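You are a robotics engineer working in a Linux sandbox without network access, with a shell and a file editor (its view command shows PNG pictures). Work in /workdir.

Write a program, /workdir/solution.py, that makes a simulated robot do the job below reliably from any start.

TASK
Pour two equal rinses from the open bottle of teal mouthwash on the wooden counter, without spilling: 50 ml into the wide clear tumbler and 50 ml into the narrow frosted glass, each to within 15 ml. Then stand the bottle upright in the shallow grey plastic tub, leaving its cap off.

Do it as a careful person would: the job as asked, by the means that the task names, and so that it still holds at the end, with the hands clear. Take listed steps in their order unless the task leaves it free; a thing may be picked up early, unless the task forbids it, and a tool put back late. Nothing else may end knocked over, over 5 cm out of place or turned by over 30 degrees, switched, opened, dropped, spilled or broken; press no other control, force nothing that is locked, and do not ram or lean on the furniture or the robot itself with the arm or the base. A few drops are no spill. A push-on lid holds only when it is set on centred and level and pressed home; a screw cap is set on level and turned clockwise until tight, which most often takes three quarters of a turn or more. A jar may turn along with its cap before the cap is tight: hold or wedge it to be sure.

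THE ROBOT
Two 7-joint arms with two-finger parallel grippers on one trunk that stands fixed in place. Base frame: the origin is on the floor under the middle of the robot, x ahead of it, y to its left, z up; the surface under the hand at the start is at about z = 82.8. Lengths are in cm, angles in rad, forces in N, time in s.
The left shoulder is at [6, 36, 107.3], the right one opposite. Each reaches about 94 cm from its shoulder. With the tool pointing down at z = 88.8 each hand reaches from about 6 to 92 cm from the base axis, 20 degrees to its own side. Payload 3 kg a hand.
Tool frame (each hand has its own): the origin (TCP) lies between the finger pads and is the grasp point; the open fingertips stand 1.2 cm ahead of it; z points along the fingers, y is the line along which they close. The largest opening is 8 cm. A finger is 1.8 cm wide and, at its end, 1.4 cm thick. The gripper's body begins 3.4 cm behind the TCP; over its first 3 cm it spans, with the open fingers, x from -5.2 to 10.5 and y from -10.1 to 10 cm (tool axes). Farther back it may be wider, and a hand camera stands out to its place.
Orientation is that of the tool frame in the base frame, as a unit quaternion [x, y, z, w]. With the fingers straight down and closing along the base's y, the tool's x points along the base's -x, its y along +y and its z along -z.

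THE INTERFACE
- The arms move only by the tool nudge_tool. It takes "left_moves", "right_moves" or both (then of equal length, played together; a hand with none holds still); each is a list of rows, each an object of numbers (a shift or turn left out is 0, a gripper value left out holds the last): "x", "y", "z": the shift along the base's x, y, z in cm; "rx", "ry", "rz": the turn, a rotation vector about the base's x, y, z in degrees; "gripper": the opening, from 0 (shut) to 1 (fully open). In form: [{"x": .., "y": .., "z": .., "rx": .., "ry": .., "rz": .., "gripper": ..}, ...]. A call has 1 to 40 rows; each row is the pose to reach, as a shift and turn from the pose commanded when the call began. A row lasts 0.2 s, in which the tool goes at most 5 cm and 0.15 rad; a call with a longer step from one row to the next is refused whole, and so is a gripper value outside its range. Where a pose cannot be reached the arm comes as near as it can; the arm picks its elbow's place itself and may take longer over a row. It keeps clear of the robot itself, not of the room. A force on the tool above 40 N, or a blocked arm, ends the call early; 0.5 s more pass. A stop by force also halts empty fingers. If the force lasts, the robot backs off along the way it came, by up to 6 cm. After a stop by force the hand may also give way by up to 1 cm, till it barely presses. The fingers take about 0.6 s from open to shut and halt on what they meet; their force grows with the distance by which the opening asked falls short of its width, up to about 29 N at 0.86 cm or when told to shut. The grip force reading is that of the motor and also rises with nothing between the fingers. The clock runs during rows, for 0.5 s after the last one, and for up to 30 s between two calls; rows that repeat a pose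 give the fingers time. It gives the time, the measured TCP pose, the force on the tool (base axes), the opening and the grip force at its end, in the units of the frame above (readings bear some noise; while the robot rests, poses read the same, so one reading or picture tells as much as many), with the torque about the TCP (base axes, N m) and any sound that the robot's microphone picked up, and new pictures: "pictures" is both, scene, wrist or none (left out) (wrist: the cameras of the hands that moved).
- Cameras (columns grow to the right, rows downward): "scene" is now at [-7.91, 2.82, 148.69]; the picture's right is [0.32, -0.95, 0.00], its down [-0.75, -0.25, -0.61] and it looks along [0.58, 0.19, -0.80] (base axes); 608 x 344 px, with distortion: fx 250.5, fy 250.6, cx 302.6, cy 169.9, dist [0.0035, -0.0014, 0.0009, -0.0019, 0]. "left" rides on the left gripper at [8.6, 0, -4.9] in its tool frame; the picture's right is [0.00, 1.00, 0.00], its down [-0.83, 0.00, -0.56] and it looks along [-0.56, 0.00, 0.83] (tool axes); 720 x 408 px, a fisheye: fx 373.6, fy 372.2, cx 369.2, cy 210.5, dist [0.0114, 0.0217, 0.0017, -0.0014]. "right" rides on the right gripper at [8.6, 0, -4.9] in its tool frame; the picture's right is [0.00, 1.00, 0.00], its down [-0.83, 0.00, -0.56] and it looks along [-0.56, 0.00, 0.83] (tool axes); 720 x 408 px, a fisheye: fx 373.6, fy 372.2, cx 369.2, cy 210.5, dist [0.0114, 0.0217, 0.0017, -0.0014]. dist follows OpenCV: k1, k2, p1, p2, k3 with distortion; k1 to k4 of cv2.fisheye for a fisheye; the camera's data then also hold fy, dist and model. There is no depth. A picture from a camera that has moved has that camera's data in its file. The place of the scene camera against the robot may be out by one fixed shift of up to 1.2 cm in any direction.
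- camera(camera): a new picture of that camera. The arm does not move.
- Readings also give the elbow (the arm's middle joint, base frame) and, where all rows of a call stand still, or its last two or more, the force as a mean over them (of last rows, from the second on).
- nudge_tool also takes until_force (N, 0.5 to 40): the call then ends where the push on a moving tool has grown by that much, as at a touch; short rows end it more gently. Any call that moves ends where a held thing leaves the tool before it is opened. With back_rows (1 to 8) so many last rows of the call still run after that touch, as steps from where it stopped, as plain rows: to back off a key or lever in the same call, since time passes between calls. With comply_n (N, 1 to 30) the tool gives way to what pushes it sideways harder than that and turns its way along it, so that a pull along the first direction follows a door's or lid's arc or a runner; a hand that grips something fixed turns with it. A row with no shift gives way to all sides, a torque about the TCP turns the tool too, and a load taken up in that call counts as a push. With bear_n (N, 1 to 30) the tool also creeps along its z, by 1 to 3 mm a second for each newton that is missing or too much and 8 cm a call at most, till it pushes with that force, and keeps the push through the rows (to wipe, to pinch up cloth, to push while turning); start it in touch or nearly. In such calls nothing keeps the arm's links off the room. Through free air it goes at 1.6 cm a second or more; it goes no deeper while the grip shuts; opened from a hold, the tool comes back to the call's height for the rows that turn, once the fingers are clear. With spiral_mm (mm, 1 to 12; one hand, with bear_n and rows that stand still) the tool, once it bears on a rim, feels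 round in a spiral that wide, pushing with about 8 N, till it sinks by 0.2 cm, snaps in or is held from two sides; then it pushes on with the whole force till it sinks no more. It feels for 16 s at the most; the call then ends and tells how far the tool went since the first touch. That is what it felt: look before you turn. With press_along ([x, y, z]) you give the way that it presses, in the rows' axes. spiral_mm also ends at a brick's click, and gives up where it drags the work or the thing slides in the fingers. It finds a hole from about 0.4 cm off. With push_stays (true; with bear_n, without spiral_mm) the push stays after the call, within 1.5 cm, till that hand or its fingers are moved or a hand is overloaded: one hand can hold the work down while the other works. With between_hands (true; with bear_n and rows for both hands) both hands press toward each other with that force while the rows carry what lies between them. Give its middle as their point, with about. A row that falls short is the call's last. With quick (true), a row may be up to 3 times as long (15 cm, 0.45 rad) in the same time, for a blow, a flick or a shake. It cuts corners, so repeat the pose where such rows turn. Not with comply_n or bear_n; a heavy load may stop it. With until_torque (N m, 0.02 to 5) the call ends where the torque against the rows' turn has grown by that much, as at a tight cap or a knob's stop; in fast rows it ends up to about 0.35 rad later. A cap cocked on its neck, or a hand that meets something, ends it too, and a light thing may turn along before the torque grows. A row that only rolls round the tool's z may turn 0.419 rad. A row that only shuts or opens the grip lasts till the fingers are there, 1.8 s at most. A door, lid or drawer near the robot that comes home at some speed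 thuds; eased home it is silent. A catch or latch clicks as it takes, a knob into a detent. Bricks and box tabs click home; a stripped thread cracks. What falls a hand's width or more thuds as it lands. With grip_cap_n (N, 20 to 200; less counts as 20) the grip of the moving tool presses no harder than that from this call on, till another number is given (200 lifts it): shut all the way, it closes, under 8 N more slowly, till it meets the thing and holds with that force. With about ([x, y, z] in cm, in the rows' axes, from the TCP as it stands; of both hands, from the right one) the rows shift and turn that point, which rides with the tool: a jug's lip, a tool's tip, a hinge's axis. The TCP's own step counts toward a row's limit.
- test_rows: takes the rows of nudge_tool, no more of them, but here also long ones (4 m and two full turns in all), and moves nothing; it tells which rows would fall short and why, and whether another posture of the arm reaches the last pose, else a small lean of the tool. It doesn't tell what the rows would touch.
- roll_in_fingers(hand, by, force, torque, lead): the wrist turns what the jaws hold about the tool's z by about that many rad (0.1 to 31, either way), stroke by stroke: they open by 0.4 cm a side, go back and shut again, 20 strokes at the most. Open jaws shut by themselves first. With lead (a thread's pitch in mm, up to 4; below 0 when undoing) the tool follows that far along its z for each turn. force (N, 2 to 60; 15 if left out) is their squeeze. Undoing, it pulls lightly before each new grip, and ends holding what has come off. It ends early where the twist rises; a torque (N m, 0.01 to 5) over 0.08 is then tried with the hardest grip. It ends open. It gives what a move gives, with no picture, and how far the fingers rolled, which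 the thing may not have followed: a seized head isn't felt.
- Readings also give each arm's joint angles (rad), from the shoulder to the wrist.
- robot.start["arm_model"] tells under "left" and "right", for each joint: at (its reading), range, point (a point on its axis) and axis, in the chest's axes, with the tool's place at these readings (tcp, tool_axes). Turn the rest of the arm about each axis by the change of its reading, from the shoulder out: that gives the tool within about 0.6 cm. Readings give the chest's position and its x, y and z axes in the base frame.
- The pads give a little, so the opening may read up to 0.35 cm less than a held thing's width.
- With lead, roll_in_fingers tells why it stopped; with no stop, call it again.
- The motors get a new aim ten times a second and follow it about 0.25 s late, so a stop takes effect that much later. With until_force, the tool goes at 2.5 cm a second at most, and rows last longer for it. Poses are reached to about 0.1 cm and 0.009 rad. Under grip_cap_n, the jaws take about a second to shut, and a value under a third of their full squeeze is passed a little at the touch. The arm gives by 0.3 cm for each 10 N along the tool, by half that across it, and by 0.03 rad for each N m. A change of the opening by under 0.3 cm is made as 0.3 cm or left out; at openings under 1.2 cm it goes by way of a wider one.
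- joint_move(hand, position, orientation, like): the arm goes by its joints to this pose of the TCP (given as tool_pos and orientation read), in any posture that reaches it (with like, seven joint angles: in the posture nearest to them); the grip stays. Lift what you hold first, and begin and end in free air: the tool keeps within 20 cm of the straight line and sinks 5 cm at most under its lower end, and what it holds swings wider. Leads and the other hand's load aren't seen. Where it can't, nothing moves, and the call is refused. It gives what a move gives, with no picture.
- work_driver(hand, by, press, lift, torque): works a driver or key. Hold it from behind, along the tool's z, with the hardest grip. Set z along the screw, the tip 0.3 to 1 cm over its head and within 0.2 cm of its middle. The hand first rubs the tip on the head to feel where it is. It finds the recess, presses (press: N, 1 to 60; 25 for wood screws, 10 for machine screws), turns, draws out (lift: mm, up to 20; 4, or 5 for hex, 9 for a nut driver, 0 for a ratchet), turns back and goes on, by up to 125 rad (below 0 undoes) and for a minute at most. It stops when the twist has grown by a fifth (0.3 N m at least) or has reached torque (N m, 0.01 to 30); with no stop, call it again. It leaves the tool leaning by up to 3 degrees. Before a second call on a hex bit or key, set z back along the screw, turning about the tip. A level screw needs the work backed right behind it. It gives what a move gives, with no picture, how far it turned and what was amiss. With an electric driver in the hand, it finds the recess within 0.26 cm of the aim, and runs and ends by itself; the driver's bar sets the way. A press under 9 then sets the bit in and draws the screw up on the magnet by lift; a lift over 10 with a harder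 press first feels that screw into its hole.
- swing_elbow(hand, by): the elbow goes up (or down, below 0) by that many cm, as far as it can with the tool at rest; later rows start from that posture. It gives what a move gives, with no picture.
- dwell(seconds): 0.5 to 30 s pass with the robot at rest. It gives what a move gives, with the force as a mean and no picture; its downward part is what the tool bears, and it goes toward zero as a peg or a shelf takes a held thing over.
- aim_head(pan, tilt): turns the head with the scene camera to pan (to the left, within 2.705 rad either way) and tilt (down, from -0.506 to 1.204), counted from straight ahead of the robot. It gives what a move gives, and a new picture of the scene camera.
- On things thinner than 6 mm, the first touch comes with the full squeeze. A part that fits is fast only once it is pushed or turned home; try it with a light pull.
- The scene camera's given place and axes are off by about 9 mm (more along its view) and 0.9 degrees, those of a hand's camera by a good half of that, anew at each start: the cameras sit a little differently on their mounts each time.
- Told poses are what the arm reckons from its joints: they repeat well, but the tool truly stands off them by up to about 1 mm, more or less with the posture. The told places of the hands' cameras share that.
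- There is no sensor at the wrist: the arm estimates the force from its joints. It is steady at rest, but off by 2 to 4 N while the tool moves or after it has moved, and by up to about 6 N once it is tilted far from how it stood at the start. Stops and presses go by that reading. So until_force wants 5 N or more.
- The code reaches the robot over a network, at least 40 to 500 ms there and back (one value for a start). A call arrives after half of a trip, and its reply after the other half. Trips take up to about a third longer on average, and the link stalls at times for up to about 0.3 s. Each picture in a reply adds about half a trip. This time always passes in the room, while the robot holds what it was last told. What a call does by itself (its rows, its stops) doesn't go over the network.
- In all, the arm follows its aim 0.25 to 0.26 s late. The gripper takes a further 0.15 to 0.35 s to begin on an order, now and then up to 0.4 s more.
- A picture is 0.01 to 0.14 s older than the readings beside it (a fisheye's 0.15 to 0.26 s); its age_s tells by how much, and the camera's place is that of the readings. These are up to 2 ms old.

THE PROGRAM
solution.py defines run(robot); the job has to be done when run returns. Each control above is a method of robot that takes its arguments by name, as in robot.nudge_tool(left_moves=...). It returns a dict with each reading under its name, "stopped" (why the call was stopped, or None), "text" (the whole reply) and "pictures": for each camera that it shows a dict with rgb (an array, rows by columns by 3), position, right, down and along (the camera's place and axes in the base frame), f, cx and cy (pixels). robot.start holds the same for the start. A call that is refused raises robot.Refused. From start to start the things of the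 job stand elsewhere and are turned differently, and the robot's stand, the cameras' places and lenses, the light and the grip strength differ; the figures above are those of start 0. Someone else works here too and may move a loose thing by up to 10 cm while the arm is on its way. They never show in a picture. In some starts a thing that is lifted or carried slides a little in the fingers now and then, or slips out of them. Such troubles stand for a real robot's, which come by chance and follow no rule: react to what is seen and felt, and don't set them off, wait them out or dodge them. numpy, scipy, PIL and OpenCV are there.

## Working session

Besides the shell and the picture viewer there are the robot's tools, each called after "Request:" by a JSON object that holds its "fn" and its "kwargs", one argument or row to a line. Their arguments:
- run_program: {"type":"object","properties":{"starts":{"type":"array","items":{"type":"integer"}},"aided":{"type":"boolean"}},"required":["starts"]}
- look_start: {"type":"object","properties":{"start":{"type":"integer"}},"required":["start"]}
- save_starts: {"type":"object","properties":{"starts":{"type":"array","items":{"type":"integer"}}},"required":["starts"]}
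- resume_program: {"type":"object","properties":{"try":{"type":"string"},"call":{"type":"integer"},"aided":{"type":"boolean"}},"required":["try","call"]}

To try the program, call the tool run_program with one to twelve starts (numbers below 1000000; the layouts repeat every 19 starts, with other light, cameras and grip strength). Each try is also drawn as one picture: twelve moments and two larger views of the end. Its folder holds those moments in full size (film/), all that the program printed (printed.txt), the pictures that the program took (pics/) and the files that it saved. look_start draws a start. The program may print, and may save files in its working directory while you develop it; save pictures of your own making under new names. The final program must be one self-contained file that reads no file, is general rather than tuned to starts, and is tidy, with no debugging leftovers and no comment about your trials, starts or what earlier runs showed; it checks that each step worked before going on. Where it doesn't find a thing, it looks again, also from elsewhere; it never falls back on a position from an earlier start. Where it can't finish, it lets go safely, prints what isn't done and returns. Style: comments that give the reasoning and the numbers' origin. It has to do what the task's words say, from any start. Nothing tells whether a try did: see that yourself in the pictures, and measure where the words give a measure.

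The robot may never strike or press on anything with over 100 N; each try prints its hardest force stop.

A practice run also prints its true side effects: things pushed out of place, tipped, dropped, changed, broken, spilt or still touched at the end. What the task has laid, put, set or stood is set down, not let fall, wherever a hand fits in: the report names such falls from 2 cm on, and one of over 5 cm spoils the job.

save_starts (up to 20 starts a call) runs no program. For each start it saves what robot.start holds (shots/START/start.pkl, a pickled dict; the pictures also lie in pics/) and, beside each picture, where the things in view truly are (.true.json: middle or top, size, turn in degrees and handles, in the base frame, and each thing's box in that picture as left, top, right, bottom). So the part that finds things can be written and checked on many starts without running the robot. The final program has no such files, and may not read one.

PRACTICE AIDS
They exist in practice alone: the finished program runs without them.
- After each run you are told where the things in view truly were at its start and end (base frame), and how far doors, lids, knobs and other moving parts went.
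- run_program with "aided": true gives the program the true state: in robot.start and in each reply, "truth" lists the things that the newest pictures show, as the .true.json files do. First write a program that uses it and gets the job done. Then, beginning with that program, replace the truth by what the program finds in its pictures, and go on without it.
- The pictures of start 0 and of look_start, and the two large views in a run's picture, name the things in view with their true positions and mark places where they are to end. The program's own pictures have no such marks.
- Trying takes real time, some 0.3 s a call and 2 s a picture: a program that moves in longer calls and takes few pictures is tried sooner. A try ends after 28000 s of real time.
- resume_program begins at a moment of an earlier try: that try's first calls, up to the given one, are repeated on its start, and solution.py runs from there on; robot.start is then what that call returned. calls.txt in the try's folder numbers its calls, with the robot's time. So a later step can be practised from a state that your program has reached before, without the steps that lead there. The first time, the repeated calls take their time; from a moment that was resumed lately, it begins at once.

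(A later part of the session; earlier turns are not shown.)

```bash
cd /workdir; cat dev/parts/40_arm.py dev/parts/50_plan.py
```

```text
# ---------------------------------------------------------------------------- hand and arm

CAMERA = np.array([8.6, 0.0, -4.9])     # in the tool frame; it looks 34 degrees off the fingers
DOWN = tool_axes(0.0, 90.0)
DOUBTFUL = 0.01                         # the ease of a pose that the arm may or may not reach


def hand_balls(opening):
    """Balls (x, y, z, radius) that fill the hand, in the tool frame: from the robot's
    description and from pictures that the one hand's camera took of the other."""
    balls = [(0, 0, -13.5, 4.8), (0, 0, -18, 5.0), (0, 0, -25, 5.2), (6.3, 0, -8.3, 1.6), (9.2, 0, -7.2, 1.7)]
    for s in (-1, 1):
        finger = s * (opening / 2 + 0.7)
        balls += [(x, finger, z, 0.72) for x in (-0.3, 0.3) for z in (0.5, -0.6)] + [(0, finger + s * 0.8, -2.3, 1.3)]
        balls += [(-4, s * 0.7, z, 1.4) for z in (-5.4, -7.4)]
        balls += [(x, s * y, z, 0.8) for x, z in ((9.3, -5.6), (10.3, -7.2), (8.2, -6.4)) for y in (0.5, 1.5)]
    for z, radius, count in ((-4.95, 1.5, 13), (-6.4, 2.1, 9), (-8.3, 2.7, 7)):
        balls += [(0, y, z, radius) for y in np.linspace(radius - 10.2, 10.2 - radius, count)]
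    return np.array(balls)


def held_balls(grip):
    """Points on the bottle as balls in the tool frame.  grip is the tool's pose in the bottle's frame."""
    heights = np.r_[np.linspace(0, 9.6, 8), 10.4, 11.4, 12.4, 14.6]
    points = np.vstack([flask_ring(h, 12) for h in heights] + [heading(np.arange(0, 360, 45)) * 1.66 + 12.8 * UP])
    return np.column_stack([carry(np.linalg.inv(grip), points), np.zeros(len(points))])


def placed(balls, tools):
    centres = carry(tools, balls[:, :3])
    return np.concatenate([centres, np.broadcast_to(balls[:, 3:], centres.shape[:-1] + (1,))], -1)


def posture(hand, tools):
    """How the arm holds these poses, with its elbow up as its controller keeps it: how easily
    (1 with room to spare in all joints, 0 at a limit), the reading of joint 7 (rad), and balls
    that fill wrist, forearm and elbow.  The lengths are those of robot.start['arm_model']: the
    wrist's centre lies 20.7 cm behind the TCP and 8.8 cm off the tool's axis, upper arm and
    forearm are 32.7 and 39.3 cm long, and joint 5 is bent 0.21 rad against the forearm."""
    shoulder = np.array([6, 36 * SIDE[hand], 107.3])
    x, z = tools[..., :3, 0], tools[..., :3, 2]
    centre = place_of(tools) - 20.7 * z
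    offset = unit(across(shoulder + 20 * UP - centre, z))
    for _ in range(20):
        wrist = centre + 8.8 * offset
        reach = norm(wrist - shoulder)
        along = unit(wrist - shoulder)
        normal = unit(np.cross(UP, along))
        above = np.cross(along, normal)
        bend = np.arccos(np.clip((39.28 ** 2 + reach ** 2 - 32.66 ** 2) / (2 * 39.28 * reach), -1, 1))[..., None]
        axis5 = np.cos(bend + 0.21) * along - np.sin(bend + 0.21) * above
        wanted = unit(-across(axis5, z))
        offset = unit(0.5 * offset + wanted)
    elbow = wrist - 39.28 * (np.cos(bend) * along - np.sin(bend) * above)
    axis6 = np.cross(z, offset)
    q5 = np.arctan2(dot(np.cross(normal, axis6), axis5), dot(normal, axis6))
    q6 = np.arccos(np.clip(dot(axis5, z), -1, 1))
    q7 = wrap(0.785 - SIDE[hand] * np.arctan2(dot(np.cross(offset, x), z), dot(offset, x)), 2 * np.pi) - 0.785
    ease = np.min([(2.3 - np.abs(q5)) / 0.7, (q6 - 0.15) / 0.5, (3 - q6) / 0.4,
                   (2.76 - np.abs(q7 + 0.785)) / 0.4, 1 - 20 * norm(offset - wanted)], 0)
    # Joint 7 runs from -3.65 to 2.08.  With joint 6 near 0 the wrist is singular: a small swing
    # of the elbow then changes joints 5 and 7 a lot, and only the robot can tell if it will do.
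    singular = q6 < 0.4
    ease = np.min([np.where(singular, np.maximum(ease, DOUBTFUL), ease), (71 - reach) / 5, (reach - 27) / 8], 0)
    q7 = np.where(singular, np.nan, q7)
    inward = -SIDE[hand] * axis6        # the forearm's cover bulges to this side
    parts = [(wrist, 6.0), (wrist + 8 * inward, 5.3), (0.72 * wrist + 0.28 * elbow + 4 * inward, 6.7),
             (0.45 * wrist + 0.55 * elbow, 6.7), (0.2 * wrist + 0.8 * elbow, 7.0), (elbow, 8.0)]
    return ease, q7, np.stack([np.concatenate([p, np.full_like(bend, r)], -1) for p, r in parts], -2)


def gap_between(balls, others):
    """Distance of each of the balls from the nearest of the others (k, 4)."""
    a, b = balls[..., :3], others[:, :3]
    squares = dot(a, a)[..., None] - 2 * a @ b.T + dot(b, b)
    return (np.sqrt(np.maximum(squares, 0)) - others[:, 3]).min(-1) - balls[..., 3]


class Limb:
    """An arm with its fingers at an opening, and with the bottle in them if a grip is given."""

    def __init__(self, hand, opening, grip=None):
        self.hand, self.grip = hand, grip
        self.own = hand_balls(opening)
        self.load = np.zeros((0, 4)) if grip is None else held_balls(grip)

    def balls(self, tools):
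        """All that it takes up in these poses, as (k, 4), thinned out to one ball in 2 cm."""
        parts = [posture(self.hand, tools)[2], placed(self.own, tools), placed(self.load, tools)]
        balls = np.concatenate(parts, -2).reshape(-1, 4)
        return balls[np.unique((balls / 2).round(), axis=0, return_index=True)[1]] + [0, 0, 0, 0.5]

    def assess(self, room, paths, skip=(), others=None):
        """For each path (n, k, 4, 4), the least ease of the arm and its least gap to the room on
        the way.  The other arm's balls count as 4 cm thicker, since its posture is less sure."""
        ease, q7, arm = posture(self.hand, paths)
        ease = np.where((np.abs(np.diff(q7)) > 2).any(1), -1, ease.min(1))
        gap = np.full(len(paths), -1.0)
        able = ease > 0
        skip = tuple(skip) + (() if self.grip is None else ('bottle',))
        parts = [(np.concatenate([arm[able], placed(self.own, paths[able])], 2), skip),
                 (placed(self.load, paths[able]), skip + ('counter',))]
        gaps = [room.gap(balls[..., :3], unseen) - balls[..., 3] for balls, unseen in parts]
        if others is not None:
            gaps += [gap_between(balls, others) - 4 for balls, _ in parts]
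        gap[able] = np.concatenate(gaps, 2).min((1, 2), initial=np.inf)
        return ease, gap

    def rate(self, room, paths, skip=(), others=None, least=0.5):
        """A mark for each path: up to 2 for ease and 3 cm of room, -inf where it cannot be gone."""
        ease, gap = self.assess(room, paths, skip, others)
        mark = np.sqrt(np.clip(ease, 0, 1)) + np.sqrt(np.clip((gap - least) / 3, 0, 1)) - (ease <= DOUBTFUL)
        return np.where((ease > 0) & (gap > least), mark, -np.inf)


def yaw_and_lean(tool):
    """A tool's orientation as a lean (rotation vector) from straight down, then a turn about the vertical."""
    q = Rotation.from_matrix(axes_of(tool) @ DOWN.T).as_quat()
    yaw = np.degrees(2 * np.arctan2(q[2], q[3]))
    return yaw, turn_of(about(2, -yaw) @ axes_of(tool) @ DOWN.T)


def glide(a, b, step=4.5, spin=8.0, long_way=False):
    """Poses from a to b in steps of at most so many cm and degrees.  The lean changes evenly in
    the hand's own axes, so a bottle in it is never tipped farther than at a or b."""
    (yaw_a, lean_a), (yaw_b, lean_b) = yaw_and_lean(a), yaw_and_lean(b)
    swing = wrap(yaw_b - yaw_a)
    swing -= 360 * np.copysign(long_way, swing)
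    way = place_of(b) - place_of(a)
    count = int(np.ceil(max(norm(way) / step, 1.05 * np.hypot(swing, norm(lean_b - lean_a)) / spin, 1)))
    t = np.arange(1, count + 1)[:, None] / count
    return pose(place_of(a) + t * way, about(2, yaw_a + t[:, 0] * swing) @ turn(lean_a + t * (lean_b - lean_a)) @ DOWN)


def through(first, keys, **pace):
    return np.concatenate([glide(a, b, **pace) for a, b in zip([first, *keys], keys)])


def hover(hand, tool, height):
    """A pose over this one, with the fingers nearly down, in which the wrist can turn freely.
    At a pitch of 75 degrees a held bottle leans by 30 at most, far from where it would spill."""
    axes = tool_axes(yaw_and_lean(tool)[0], 75.0)
    inward = unit((np.array([6, 36 * SIDE[hand], 0]) - place_of(tool)) * [1, 1, 0])
    over = np.r_[place_of(tool)[:2], max(TOP + height, place_of(tool)[2])]
    options = pose(over + np.arange(0, 21, 4)[:, None] * inward, axes)
    return options[np.argmax(np.minimum(posture(hand, options)[0], 0.4))]


def routes(room, limb, a, b, others):
    """Paths through free air from a to b, the shortest first.  With the TCP 23 cm over the
    counter a held bottle clears the glasses by 3 cm."""
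    found = []
    for height, long_way in itertools.product((23, 29, 35), (False, True)):
        over_a, over_b = hover(limb.hand, a, height), hover(limb.hand, b, height)
        for start, end in itertools.product(([over_a], []), ([over_b], [])):
            leave, arrive = (start or [a])[0], (end or [b])[0]
            parts = [through(a, start)] if start else []
            parts += [glide(leave, arrive, long_way=long_way)] + ([glide(arrive, b)] if end else [])
            path = np.concatenate(parts)
            ease, gap = limb.assess(room, path[None, :max(len(path) - 1, 1)], others=others)
            if ease[0] > 0 and gap[0] > 0.5:
                found.append((len(path) + 12 * max(3 - gap[0], 0) + 40 * max(0.5 - ease[0], 0), path))
    return [path for _, path in sorted(found, key=lambda f: f[0])]


# ---------------------------------------------------------------------------- planning

# The fingers take the flask by its flat faces, coming along its wide side with the camera on
# top, so that pouring is a plain pitch forward.  These are the tool's poses in the bottle's frame:
# as deep as the palm allows, which stays 0.5 cm off the shoulder.  The steeper one lifts the
# hand over the basin, but dips the camera lower in a pour.
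GRIPS = [pose((-1.3, 0, 8.5), tool_axes(0.0, 45.0)), pose((-1.9, 0, 8.4), tool_axes(0.0, 57.0))]
HELD, OPEN = 4.2, 6.4           # openings of the fingers: on the flask, and 1.1 cm off each face
BACK_OFF = np.array([-3.4, 0, 7.3])     # from the grip to where the fingertips are over the mouth
LIFT = 13 * UP                          # the bottle's foot then clears the glasses by 2.5 cm
RINSES = ('tumbler', 'glass')


def flask_cells():
    """The middles of cells of 0.25 cm that fill the bottle's hollow, and one cell's volume."""
    x, y, z = grid(*(np.arange(low + 0.125, high, 0.25) for low, high in ((-4, 4), (-2.25, 2.25), (0.2, 14.6))))
    half = np.interp(z, *FLASK.T)
    inside = (x / (half - FLASK_WALL)) ** 4 + (y / (half * FLASK_FLAT - FLASK_WALL)) ** 4 < 1
    return np.column_stack([x, y, z])[inside], 0.25 ** 3


CELLS, CELL = flask_cells()


def lip_of(roll):
    """The lowest point of the mouth, for a bottle that is rolled about its axis and then tipped."""
    mouth = flask_ring(FLASK[-1, 0], 48, FLASK_WALL)
    return mouth[np.argmax(mouth @ heading(-roll))]


def tilt_for(content, roll):
    """The tilt at which the bottle keeps just this much; it loses about 7 ml for each degree."""
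    tilts = np.arange(120.0, 39.0, -4.0)
    depths = (CELLS - lip_of(roll)) @ (about(1, tilts) @ about(2, roll))[:, 2].T
    return float(np.interp(content, (depths < 0).sum(0) * CELL, tilts))


def rate_stands(room, hand, grip, bottles):
    """How well the hand can set the bottle down in each pose and leave it, or come and take it."""
    keys = [bottles @ shifted(grip, by) for by in (BACK_OFF, BACK_OFF / 2, 0 * UP, LIFT / 2, LIFT)]
    return Limb(hand, OPEN).rate(room, np.stack(keys, 1), ('bottle',), least=0.2)


def tub_stands(room, hand, grip):
    """Poses for the bottle in the tub, the best first.  The tub's floor is 6.6 cm wide and the
    flask 4.2 cm thick; turned by 20 degrees it still has 0.5 cm on each side."""
    tub = room.things['tub']
    end, swing, along = grid((0, 180), np.arange(-20, 21, 5), (0, -2.5, 2.5))
    bottles = pose(tub.place + along[:, None] * heading(tub.yaw) + TUB_FLOOR * UP, about(2, tub.yaw + end + swing))
    marks = rate_stands(room, hand, grip, bottles) - (swing / 22) ** 2 - np.abs(along) / 12
    return ranked(marks, bottles)


def ranked(marks, options):
    """(mark, option) for all that can be done, the best first."""
    return [(marks[i], options[i]) for i in np.argsort(-marks) if np.isfinite(marks[i])]


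class Pour(namedtuple('Pour', 'name azimuth roll lift')):
    """A way to pour into the named glass: the bottle is rolled about its axis and tips toward
    azimuth; its lip stays lift above the least height that the glass allows."""

    # The stream lands 1 to 2 cm beyond the lip, so the lip stays this far short of the middle.
    SHORT = {'tumbler': 1.4, 'glass': 0.7}

    def bottle(self, grip, tilts):
        """The bottle's poses for a glass at the origin and an azimuth of 0.  The lip sinks as the
        bottle tips: as far as leaves 1.2 cm between the rim and the bottle or the hand."""
        axes = about(1, tilts) @ about(2, self.roll)
        heights = SOLIDS[self.name][3] + np.arange(17, 1.4, -0.25)
        lips = np.multiply.outer(heights + TOP, UP) - [self.SHORT[self.name], 0, 0]
        bottles = pose(lips[:, None] - axes @ lip_of(self.roll), axes)
        balls = placed(np.vstack([hand_balls(HELD), held_balls(grip)]), bottles @ grip)
        gap = (gap_to(self.name, Thing(TOP * UP, 0.0), balls[..., :3]) - balls[..., 3]).min(-1)
        lowest = np.maximum((gap > 1.2).cumprod(0).sum(0) - 1, 0)
        return shifted(bottles[lowest, np.arange(len(tilts))], (self.lift - TOP) * UP)

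    def tools(self, room, grip, tilts):
        glass = pose(room.things[self.name].place, about(2, self.azimuth))
        return glass[..., None, :, :] @ self.bottle(grip, np.array(tilts, float)) @ grip


ENTRY_TILT = 30.0


def tilts_to(last):
    return np.linspace(ENTRY_TILT, last, int((last - ENTRY_TILT) / 7) + 2)


def pours(room, hand, grip, name, remains):
    """Ways to pour into a glass until the bottle keeps so much, the best first.  A rolled bottle
    pours from a corner of its mouth and a high lip aims worse, so both are last resorts."""
    azimuths = np.arange(0.0, 360.0, 10.0)
    limb, marks, options = Limb(hand, HELD, grip), [], []
    for roll, lift in ((0, 0), (0, 1.5), (20, 0), (-20, 0), (35, 0), (-35, 0), (0, 3)):
        # 6 degrees beyond the reckoned tilt allow for a bottle that is emptier or has slid.
        paths = Pour(name, azimuths, roll, lift).tools(room, grip, tilts_to(tilt_for(remains, roll) + 6))
        marks.append(limb.rate(room, paths, (name,), least=1.0) - np.sqrt(abs(roll)) / 5 - lift / 3)
        options += [Pour(name, azimuth, roll, lift) for azimuth in azimuths]
        if np.max(marks[-1]) > 1.5:
            break
    return ranked(np.concatenate(marks), options)


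def viewpoints(room, hand, name, steepness, others, screens):
    """Poses from which the hand's camera, under the hand, sees a thing from about 27 cm and so
    many degrees above the level, the best first.  The arm keeps clear of the balls in others,
    and its sight of those in screens."""
    azimuth, slope, distance, pan = grid(range(0, 360, 15), steepness + np.array([0, 8, 16]), (27, 34, 42), (0, -28, 28))
    target = room.things[name].place + 2 * UP
    away = np.sin(np.radians(slope))[:, None] * UP - np.cos(np.radians(slope))[:, None] * heading(azimuth)
    axes = tool_axes(azimuth + pan + 180, 180 - 34 - slope)
    tools = pose(target + distance[:, None] * away - axes @ CAMERA, axes)
    marks = Limb(hand, 8.0).rate(room, tools[:, None], others=others, least=2.0)
    # The cone from the camera to the thing's foot, as a row of balls that shrink toward the camera.
    share = np.linspace(0.08, 1, 16)
    cone = np.dstack([target + (distance[:, None] * share)[..., None] * away[:, None],
                      np.tile((1 - share) * min(SOLIDS[name][1], 3.2), (len(tools), 1))])
    clear = np.minimum(room.gap(cone[..., :3], (name, 'counter')) - cone[..., 3], gap_between(cone, screens)).min(1)
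    marks += np.clip(clear, -2, 1.5) / 2 - (slope - steepness) / 25 - distance / 25 - np.abs(pan) / 100
    return ranked(np.where(clear > -0.5, marks, -np.inf), tools)
```

```bash
cd /workdir; cat dev/parts/60_drive.py dev/parts/70_job.py; cat dev/tail.py dev/build.sh dev/data.py
```

```text
# ---------------------------------------------------------------------------- driving

class Lost(Setback):
    """The bottle is no longer in the fingers."""


class Arms:
    """The robot's controls, in terms of poses."""

    def __init__(self, robot):
        self.robot, self.reading = robot, robot.start
        self.mounts = {hand: np.zeros(6) for hand in SIDE}

    def tool(self, hand):
        axes = Rotation.from_quat(self.reading[hand + '_orientation']).as_matrix()
        return pose(self.reading[hand + '_tool_pos'], axes)

    def opening(self, hand):
        return self.reading[hand + '_gripper_width']

    def look(self, hand):
        return View(self.robot.camera(camera=hand)['pictures'][hand], self.mounts[hand])

    def rows(self, hand, path):
        """Rows count from the commanded pose, which is the measured one to 0.1 cm."""
        now = self.tool(hand)
        moves = np.column_stack([place_of(path) - place_of(now), turn_of(axes_of(path) @ axes_of(now).T)])
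        return {hand + '_moves': [dict(zip(('x', 'y', 'z', 'rx', 'ry', 'rz'), row)) for row in moves.tolist()]}

    def reaches(self, hand, path):
        some = np.unique(np.linspace(len(path) - 1, 0, 40).round().astype(int))
        try:
            return 'every row is in reach' in self.robot.test_rows(**self.rows(hand, path[some]))['text']
        except self.robot.Refused:
            return False

    def nudge(self, **arguments):
        """One call; returns why it was stopped, if it was."""
        self.reading = self.robot.nudge_tool(**arguments)
        if 'left the tool' in (self.reading['stopped'] or ''):
            raise Lost('the bottle left the fingers')
        return self.reading['stopped']

    def follow(self, hand, path, rest=0):
        """Go along the path, 0.2 s for each pose, and stay for rest rows at its end."""
        path = np.concatenate([path] + [path[-1:]] * rest)
        for part in np.array_split(path, -(-len(path) // 40)):
            stopped = self.nudge(**self.rows(hand, part))
            if stopped:
                raise Setback(f'the {hand} arm was stopped: {stopped}')
        error = np.linalg.inv(path[-1]) @ self.tool(hand)
        if norm(place_of(error)) > 1.0 or norm(turn_of(axes_of(error))) > 4:
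            raise Setback(f'the {hand} arm fell short')

    def move(self, hand, keys, rest=0, **pace):
        self.follow(hand, through(self.tool(hand), keys, **pace), rest)

    def feel(self, hand, goal, step):
        """Go toward the goal until the hand meets something; returns whether it did.
        The force reading drifts by up to 4 N on the move, so a touch is 8 N."""
        return bool(self.nudge(**self.rows(hand, glide(self.tool(hand), goal, step)), until_force=8))

    def set_fingers(self, hand, opening):
        self.nudge(**{hand + '_moves': [{'gripper': opening / 8}]})


# ---------------------------------------------------------------------------- the job

def parking(hand):
    """Out to the side and 37 cm over the counter, where the arm is in no one's way."""
    return pose((38, 52 * SIDE[hand], 120), tool_axes(180.0, 90.0))


def survey_poses(hand):
    """Four views from 35 cm over the counter.  The wrist turns by 135 degrees between them,
    which sets the errors of the camera's mount apart from those of the things' places."""
    s = SIDE[hand]
    return [pose((x, s * y - 4, z), tool_axes(180.0 + s * swing, pitch))
            for x, y, z, swing, pitch in ((67, 18, 119, -85, 82), (54, 17, 116, -35, 82),
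                                          (49, 0, 121, 0, 85), (58, -8, 117, 50, 82))]


class Hold:
    """The bottle in a hand.  grip is the tool's pose in the bottle's frame, as last seen."""

    LIMIT = 1.2     # after sliding by 2 cm the pads would be on the shoulder

    def __init__(self, hand, style, steps, grip, bias):
        self.hand, self.style, self.steps = hand, style, steps
        self.first = self.grip = grip
        self.bias = bias
        self.slid = 0.0

    def track(self, view, tool, may_turn=True):
        """Follow the bottle's sliding by its collar.  The pads leave it two ways to go: out along
        the fingers, and round the line between them."""
        bottle = tool @ np.linalg.inv(self.grip)
        offset, score = find_collar(view, shifted(bottle, axes_of(bottle) @ self.bias), 1.8, np.arange(-1.2, 1.21, 0.2))
        if score < 0.25:
            return
        shift = offset * [1, 0, 1]
        if may_turn:
            lever = COLLAR_HEIGHT * UP - place_of(self.grip)
            ways = np.column_stack([self.grip[:3, 2], np.radians(np.cross([0, 1, 0], lever))])
            out, angle = np.linalg.lstsq(ways, shift, rcond=None)[0]
            spin = about(1, angle)
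            self.grip = pose(place_of(self.grip) - spin.T @ (out * self.grip[:3, 2]), spin.T @ axes_of(self.grip))
        else:
            self.grip = shifted(self.grip, -shift)
        self.slid = norm(place_of(self.grip) - place_of(self.first))


class Job:
    def __init__(self, robot):
        self.arms = Arms(robot)
        self.todo = [*RINSES, 'tub']
        self.poured = dict.fromkeys(RINSES, 0.0)
        self.room = self.hold = self.filled = None
        self.barred = set()         # (hand, style of grip, step) that the arm turned out not to reach

    # ------------------------------------------------------------------------ going places

    def limb(self, hand):
        holds = self.hold and self.hold.hand == hand
        return Limb(hand, self.arms.opening(hand), self.hold.grip if holds else None)

    def balls(self, hand):
        return self.limb(hand).balls(self.arms.tool(hand))

    def travel(self, hand, goal, then=(), rest=0):
        """Go to the goal through free air, if the arm can also go on from there through the
        poses in then, and back.  Returns whether it went."""
        onward = [through(goal, [*then, *then[-2::-1], goal], spin=16.0)] if len(then) else []
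        for path in routes(self.room, self.limb(hand), self.arms.tool(hand), goal, self.balls(OTHER[hand]))[:2]:
            if self.arms.reaches(hand, np.concatenate([path] + onward)):
                self.arms.follow(hand, path, rest)
                return True
        return False

    def park(self, hand):
        if norm(place_of(self.arms.tool(hand)) - place_of(parking(hand))) < 2:
            return
        for _ in range(3):
            if self.travel(hand, parking(hand)):
                return
            self.arms.move(hand, [shifted(self.arms.tool(hand), 5 * UP)])
        raise Setback(f'the {hand} arm finds no way out')

    def watch(self, name, steepness, hand, others, screens):
        """Bring a hand's camera to bear on a thing; returns whether a viewpoint was reached."""
        options = viewpoints(self.room, hand, name, steepness, others, screens)
        return any(self.travel(hand, tool, rest=1) for _, tool in options[:8])

    # ------------------------------------------------------------------------ looking

    def tour(self):
        """Pictures of the whole counter, from both hands in turn."""
        views = []
        for hand in ('right', 'left'):
            for tool in survey_poses(hand):
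                self.arms.move(hand, [tool], rest=1)
                views.append(self.arms.look(hand))
            self.arms.move(hand, [parking(hand)])
        return views

    def closer_views(self, name):
        """Up to four pictures of where a thing is thought to be, from well apart, by the free hands."""
        views, seen_from = [], []
        for hand in SIDE:
            if self.hold and self.hold.hand == hand:
                continue
            others = self.balls(OTHER[hand])
            for _, tool in viewpoints(self.room, hand, name, 50, others, others)[:150]:
                fresh = all(norm(place_of(tool) - place) > 16 for place in seen_from)
                if len(views) < 4 and fresh and self.travel(hand, tool, rest=1):
                    views.append(self.arms.look(hand))
                    seen_from.append(place_of(tool))
            self.park(hand)
        return views

    def survey(self):
        """Find the things, the room and the cameras' true mounts, and see how full the bottle is."""
        views = [View(self.arms.reading['pictures'][hand], self.arms.mounts[hand]) for hand in SIDE]
        self.arms.move('left', [parking('left')])
        views += self.tour()
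        calibrate(views, search_counter(views, 1.2)[0], self.arms.mounts)
        for attempt in range(3):
            things, scores = search_counter(views, 0.3)
            calibrate(views, things, self.arms.mounts)
            self.room = Room(views, things)
            weakest = min(scores, key=scores.get)
            if scores[weakest] > 0.55:
                break
            if attempt == 2:
                raise Unfinished(f'the {weakest} was not found')
            views += self.closer_views(weakest)
        yaw, level = read_bottle(views, things['bottle'].place)
        things['bottle'] = things['bottle']._replace(yaw=yaw)
        self.filled = (CELLS[:, 2] < level).sum() * CELL

    def find_again(self, name):
        """Look for a thing that is not where it was; it may have been moved by 10 cm."""
        things = self.room.things
        for _ in range(2):
            views = self.closer_views(name)
            thing, score = search_near(views, name, things[name], 13) if views else (None, 0)
            if score > 0.5:
                if name == 'bottle':
                    thing = thing._replace(yaw=read_bottle(views, thing.place)[0])
                things[name] = thing
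                return
            if score > 0.3:
                things[name] = thing
        raise Unfinished(f'the {name} no longer stands where it was, and was not found near there')

    def confirm(self, name, view):
        """Make sure that a thing still stands where it did."""
        thing = self.room.things[name]
        place, score = sight(view, name, thing, 1.5)
        print(f'confirm {name} {np.round(place - thing.place, 2)} {score:.2f}')
        if score < 0.35 or norm(place - thing.place) > 0.9:
            raise Moved(name)

    def track(self, may_turn=True):
        hand = self.hold.hand
        self.hold.track(self.arms.look(hand), self.arms.tool(hand), may_turn)

    # ------------------------------------------------------------------------ choosing hands

    def content(self):
        return self.filled - sum(self.poured.values())

    def ways(self, hand, grip, step):
        if step == 'tub':
            return tub_stands(self.room, hand, grip)
        remains = self.filled - RINSE * (RINSES.index(step) + 1)
        return pours(self.room, hand, grip, step, remains)

    def prospects(self):
        """For each hand and style of grip, the steps that it does well from now on without a
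        new grip, and a mark for them.  Well is a mark of 1.2, or as good as any other's."""
        marks = {}
        for hand, style, step in itertools.product(SIDE, range(len(GRIPS)), self.todo):
            ways = [] if (hand, style, step) in self.barred else self.ways(hand, GRIPS[style], step)
            marks.setdefault(step, {})[hand, style] = ways[0][0] if ways else -np.inf
        if max(marks[self.todo[0]].values()) == -np.inf:
            raise Unfinished(f'neither arm reaches the {self.todo[0]}')
        prospects = {}
        for option in marks[self.todo[0]]:
            steps = list(itertools.takewhile(
                lambda step: marks[step][option] > min(1.2, max(marks[step].values()) - 0.25), self.todo))
            prospects[option] = steps, sum(1 + marks[step][option] / 4 for step in steps)
        return prospects

    # ------------------------------------------------------------------------ taking and setting down

    def take(self):
        """Take the bottle with the hand and grip that get farthest, and lift it."""
        bottle = self.room.things['bottle']
        ends = pose(bottle.place, about(2, bottle.yaw + np.array([0.0, 180.0])))
        options = []
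        for (hand, style), (steps, worth) in self.prospects().items():
            for mark, end in ranked(rate_stands(self.room, hand, GRIPS[style], ends), ends):
                options.append((worth + 2.5 * min(mark, 1.4) + mark / 4, hand, style, steps, end))
        for _, hand, style, steps, end in sorted(options, key=lambda option: -option[0]):
            self.park(OTHER[hand])
            if abs(self.arms.opening(hand) - OPEN) > 0.3:
                self.arms.set_fingers(hand, OPEN)
            grip = GRIPS[style]
            if self.travel(hand, end @ shifted(grip, BACK_OFF), [end @ grip, end @ shifted(grip, LIFT)], rest=1):
                return self.grasp(hand, style, steps, end)
        raise Unfinished('neither hand can get at the bottle')

    def grasp(self, hand, style, steps, bottle):
        arms, grip = self.arms, GRIPS[style]
        # From here the collar is 13 cm from the camera and is placed to 0.2 cm.
        offset, score = find_collar(arms.look(hand), bottle, 1.5)
        print(f'pre-grasp {hand} {style} {steps} {np.round(offset, 2)} {score:.2f}')
        if score < 0.5 or norm(offset) > 1.2:
            raise Moved('bottle')
        bottle = shifted(bottle, axes_of(bottle) @ offset)
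        arms.move(hand, [bottle @ shifted(grip, share * BACK_OFF) for share in (0.85, 0)], step=1.5)
        arms.set_fingers(hand, 0)
        lifts = np.arange(-0.8, 0.81, 0.2)
        offset, score = find_collar(arms.look(hand), arms.tool(hand) @ np.linalg.inv(grip), 1.5, lifts)
        print(f'gripped {arms.opening(hand)} {np.round(offset, 2)} {score:.2f}')
        # The pads give, so the opening reads up to 0.35 cm less than the flask's thickness.
        if abs(arms.opening(hand) - (HELD - 0.15)) > 0.4 or score < 0.2 or abs(offset[0]) > 0.9:
            self.let_go(hand, bottle @ shifted(grip, BACK_OFF))
            raise Moved('bottle')
        # The bottle still stands, centred between the pads: only the offset along its wide side
        # is real, and the rest is this camera's error.
        self.hold = Hold(hand, style, steps, shifted(grip, -offset * [1, 0, 0]), offset * [0, 1, 1])
        tool = arms.tool(hand)
        arms.follow(hand, shifted(tool, np.multiply.outer([0.04, 0.12, 0.25, 0.45, 0.7, 1], LIFT)))

    def let_go(self, hand, clear):
        """Open the fingers and draw them off the standing bottle, to the pose clear."""
        self.hold = None
        self.arms.set_fingers(hand, OPEN)
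        self.arms.move(hand, [clear], step=1.5, rest=1)

    def set_down(self, bottle):
        """Lower the bottle from LIFT over this pose until it stands, and let go."""
        arms, hand = self.arms, self.hold.hand
        self.track()
        grip = self.hold.grip
        # It is felt down from above the tub's rim; the arm stops 0.25 s late, so it ends slowly.
        arms.move(hand, [shifted(bottle, height * UP) @ grip for height in (10, 3.2)], step=3.0)
        for height, step in ((0.7, 0.5), (-1.8, 0.2), (-1.8, 0.2)):
            met = arms.feel(hand, shifted(bottle, height * UP) @ grip, step)
            foot = place_of(arms.tool(hand) @ np.linalg.inv(grip)) - place_of(bottle)
            print(f'set down {met} {np.round(foot, 2)}')
            if met and foot[2] < 0.7:
                break
            if met and foot[2] > 1.6:
                arms.move(hand, [shifted(bottle, LIFT) @ grip], step=3.0)
                raise Setback('the bottle met something on its way down')
        else:
            arms.move(hand, [shifted(bottle, LIFT) @ grip], step=3.0)
            raise Setback('the bottle met no floor')
        self.room.things['bottle'] = Thing(place_of(bottle) * [1, 1, 0] + TOP * UP, azimuth_of(bottle[:3, 0]))
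        self.let_go(hand, shifted(arms.tool(hand), axes_of(bottle) @ BACK_OFF))
        offset, score = find_collar(arms.look(hand), bottle, 2.0)
        print(f'stands {np.round(offset, 2)} {score:.2f}')
        if score < 0.5:
            raise Moved('bottle')
        self.room.things['bottle'] = self.room.things['bottle']._replace(
            place=self.room.things['bottle'].place + axes_of(bottle) @ offset)

    def go_over(self, stands):
        """Carry the bottle to LIFT over the first of these poses that the arm reaches; returns it."""
        grip = self.hold.grip
        for _, bottle in stands[:6]:
            then = [bottle @ grip, bottle @ shifted(grip, BACK_OFF)]
            if self.travel(self.hold.hand, shifted(bottle, LIFT) @ grip, then):
                return bottle
        return None

    def stand_aside(self, takers):
        """Stand the bottle on free wood, where one of the takers (hand, style, worth) can get at it."""
        hand, grip = self.hold.hand, self.hold.grip
        self.park(OTHER[hand])
        now = self.arms.tool(hand)
        spots = self.room.free_spots()
        spot, yaw = grid(range(len(spots)), range(0, 360, 15))
        bottles = pose(spots[spot.astype(int)], about(2, yaw))
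        # Of equally good places the nearest is taken: a cm counts like two degrees of turning.
        effort = norm(place_of(bottles) - place_of(now)) + np.abs(wrap(yaw - yaw_and_lean(now)[0])) / 2
        marks = rate_stands(self.room, hand, grip, bottles) - effort / 150
        best = np.argsort(-marks)[:400]
        bottles, marks = bottles[best], marks[best]
        if takers:
            ends = [bottles, bottles @ pose(0 * UP, about(2, 180.0))]
            marks = marks + np.max([rate_stands(self.room, taker, GRIPS[style], end) + worth
                                    for taker, style, worth in takers for end in ends], 0)
        bottle = self.go_over(ranked(marks, bottles))
        if bottle is None:
            raise Setback('no place was reached to stand the bottle')
        self.set_down(bottle)

    # ------------------------------------------------------------------------ the steps

    def observe(self, name, steepness, tools, screening):
        """Bring the free hand's camera to a thing, clear of the holding arm in all these poses
        and with a free sight past it in the screening ones, and check the thing's place."""
        limb, watcher = self.limb(self.hold.hand), OTHER[self.hold.hand]
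        if not self.watch(name, steepness, watcher, limb.balls(tools), limb.balls(screening)):
            return False
        self.confirm(name, self.arms.look(watcher))
        return True

    def pour(self, name):
        """Fill a glass to its rinse; returns False if this hold cannot get at it."""
        hand = self.hold.hand
        self.park(OTHER[hand])
        tried = []
        for _, way in self.ways(hand, self.hold.grip, name):
            if len(tried) == 5 or any(abs(wrap(way.azimuth - azimuth)) < 15 for azimuth in tried):
                continue
            tried.append(way.azimuth)
            last = tilt_for(self.content() + self.poured[name] - RINSE, way.roll) + 6
            tools = way.tools(self.room, self.hold.grip, tilts_to(last))
            if self.travel(hand, tools[0], tools[1:]) and self.observe(name, 30, tools, tools[-4:]):
                self.track()
                if self.hold.slid < Hold.LIMIT:
                    self.fill(way)
                return True
        return False

    def fill(self, way):
        """Tip the bottle step by step, by what the other hand's camera reads in the glass."""
        arms, name, hand = self.arms, way.name, self.hold.hand
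        watcher, place = OTHER[hand], self.room.things[name].place
        # The reckoned tilt is good to 5 degrees; it is the first step that allows for this.
        tilt = tilt_for(self.content(), way.roll) - 9
        try:
            arms.move(hand, way.tools(self.room, self.hold.grip, tilts_to(tilt)))
            self.confirm(name, arms.look(watcher))
            ahead = 4
            for _ in range(14):
                self.track(may_turn=False)
                if self.hold.slid > Hold.LIMIT + 0.4:
                    break
                before, content = self.poured[name], self.content()
                per_degree = 20 / (tilt_for(content - 20, way.roll) - tilt_for(content, way.roll))
                tilt += ahead + min((RINSE - before) / per_degree, 5)
                arms.move(hand, way.tools(self.room, self.hold.grip, [tilt]), spin=3.0)
                for k in range(6):
                    self.poured[name] = read_rinse(arms.look(watcher), name, place)
                    print(f'{name} tilt {tilt:.1f} t {arms.reading["time_s"]:.1f} {self.poured[name]:.1f}')
                    arms.reading = arms.robot.dwell(seconds=0.5)
                ahead = 0
                if self.poured[name] > RINSE - 4:
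                    break
        finally:
            if self.hold:
                arms.move(hand, way.tools(self.room, self.hold.grip, tilts_to(tilt)[-2::-1]))
        self.poured[name] = read_rinse(arms.look(watcher), name, place)
        print(f'{name}: {self.poured[name]:.0f} ml')
        if self.poured[name] > RINSE - 8:
            self.todo.remove(name)

    def put_in_tub(self):
        """Stand the bottle in the tub; returns False if this hold cannot get at it."""
        hand = self.hold.hand
        self.park(OTHER[hand])
        bottle = self.go_over(self.ways(hand, self.hold.grip, 'tub'))
        if bottle is None:
            return False
        tools = np.array([shifted(bottle, by) @ self.hold.grip for by in (LIFT, LIFT / 2, 0 * UP)])
        if not self.observe('tub', 40, tools, tools[0]):
            return False
        self.set_down(bottle)
        self.todo.remove('tub')
        return True

    def advance(self):
        """Do the next thing that brings the job on."""
        if not self.hold:
            return self.take()
        self.track()
        hold, step = self.hold, self.todo[0]
        print(f'advance {step} {hold.steps} slid {hold.slid:.2f} t {self.arms.reading["time_s"]}')
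        if step not in hold.steps or hold.slid > Hold.LIMIT:
            self.stand_aside([(*option, worth) for option, (steps, worth) in self.prospects().items() if steps])
        elif not (self.put_in_tub() if step == 'tub' else self.pour(step)):
            self.barred.add((hold.hand, hold.style, step))
            hold.steps = []

    def work(self):
        self.survey()
        for _ in range(30):
            if not self.todo:
                return
            try:
                self.advance()
            except Moved as moved:
                print(f'The {moved} is not where it was; looking again.')
                self.find_again(str(moved))
        raise Unfinished('too many setbacks')


class Moved(Setback):
    """The named thing is not where it was."""


def run(robot):
    job = Job(robot)
    job.work()
    for hand in SIDE:
        job.park(hand)


# ---- dev tail: logs calls, never part of the final program
import pickle as _pk, sys as _sys, traceback as _tb, time as _tm
_run = run
class _Spy:
    def __init__(s, r): s._r = r; s.log = []; s.start = r.start; s.Refused = r.Refused; s.n = 0; s.t = 0
    def __getattr__(s, k):
        f = getattr(s._r, k)
        def g(**kw):
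            r = f(**kw); s.n += 1; s.t = r.get('time_s', s.t)
            d = {a: b for a, b in r.items() if a != 'pictures'}
            j = _J[0]
            st = dict(todo=list(j.todo), things=j.room and {n: tuple(t) for n, t in j.room.things.items()}, mounts={h: m.copy() for h, m in j.arms.mounts.items()},
                      hold=j.hold and dict(j.hold.__dict__), tools={h: j.arms.tool(h) for h in SIDE}, poured=dict(j.poured), filled=j.filled)
            s.log.append((s.n, k, {a: (len(b) if isinstance(b, list) else b) for a, b in kw.items()}, d, st, _sys._getframe(2).f_code.co_name))
            if k == 'test_rows' and 'every row' not in r['text']: print('   TEST', r['text'][:230])
            if r.get('stopped'): print('   STOP', r['stopped'][:80])
            return r
        return g
_J = [None]; _init = Job.__init__
def _i(s, r): _J[0] = s; _init(s, r)
Job.__init__ = _i
def run(robot):
    global print
    spy = _Spy(robot); out = open('log.txt', 'w'); import builtins
    def print(*a): builtins.print(f'[{spy.n} {spy.t:.1f}]', *a, file=out); out.flush()
    try: _run(spy)
    except Exception: _tb.print_exc(file=out); builtins.print('CRASH', _tb.format_exc()[-300:])
    finally:
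        j = _J[0]; builtins.print('todo', j.todo, {k: round(v) for k, v in j.poured.items()}, 'filled', j.filled and round(j.filled), 't', spy.t)
        _pk.dump(spy.log, open('calls.pkl', 'wb')); out.close()
#!/bin/sh
# build.sh [dev]: assemble solution.py (dev adds the logging tail)
cd /workdir/dev; cat parts/*.py > ../solution.py
[ "$1" = dev ] && cat tail.py >> ../solution.py
python -c "import ast;ast.parse(open('/workdir/solution.py').read())"
import pickle,glob,numpy as np,sys
sys.path.insert(0,'/workdir/dev')
KEY={'bottle':'mouthwash bottle','tumbler':'rinsing cup','glass':'toothbrush glass','tub':'drip tub'}
def parts(*names):
    g={}
    for f in sorted(glob.glob('/workdir/dev/parts/*.py')):
        if not names or any(n in f for n in names): exec(compile(open(f).read(),f,'exec'),g)
    return g
def sets(pat='007_*'):
    for d in sorted(glob.glob('/workdir/runs/'+pat)):
        log=pickle.load(open(d+'/log.pkl','rb')); T=log[7][4]
        yield d.split('_')[-1],log,{k:(np.array(T[v]['centre'][:2]+[82.8]),T[v]['yaw']+(90 if k=='tub' else 0)) for k,v in KEY.items()}

def start_pics(s):
    from lib import load_cam
    d=glob.glob(f'/workdir/runs/007_{s}')[0]; out=[]
    for h in('left','right'):
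        c=load_cam(f'{d}/pics/000_{h}.png'); out.append((h,dict(c.d,rgb=c.rgb)))
    return out
def layout_room(G,s,things=None):
    base,L=pickle.load(open('/workdir/dev/layouts.pkl','rb')); o,T=L[s]
    r=G['Room'].__new__(G['Room']); r.things={k:G['Thing'](*v) for k,v in (things or T).items()}
    r.front,r.wall,r.basin,r.clutter=base['front']+o[0],base['wall']+o[0],base['basin']+o[1],base['clutter']
    r.sheet=G['Sheet'](np.array([20,-75])+o,np.array([21,-74])+o,.5); return r
def calls(run):
    d=glob.glob(f'/workdir/runs/{run}')[0]; return d,pickle.load(open(d+'/calls.pkl','rb'))
def tr(reply,name):
    return next((t for t in reply.get('truth',[]) if t['name']==KEY[name]),None)
def pic(G,d,n,hand,mounts):
    from lib import load_cam
    c=load_cam(f'{d}/pics/{n:03d}_{hand}.png'); return G['View'](dict(c.d,rgb=c.rgb),mounts[hand])
```

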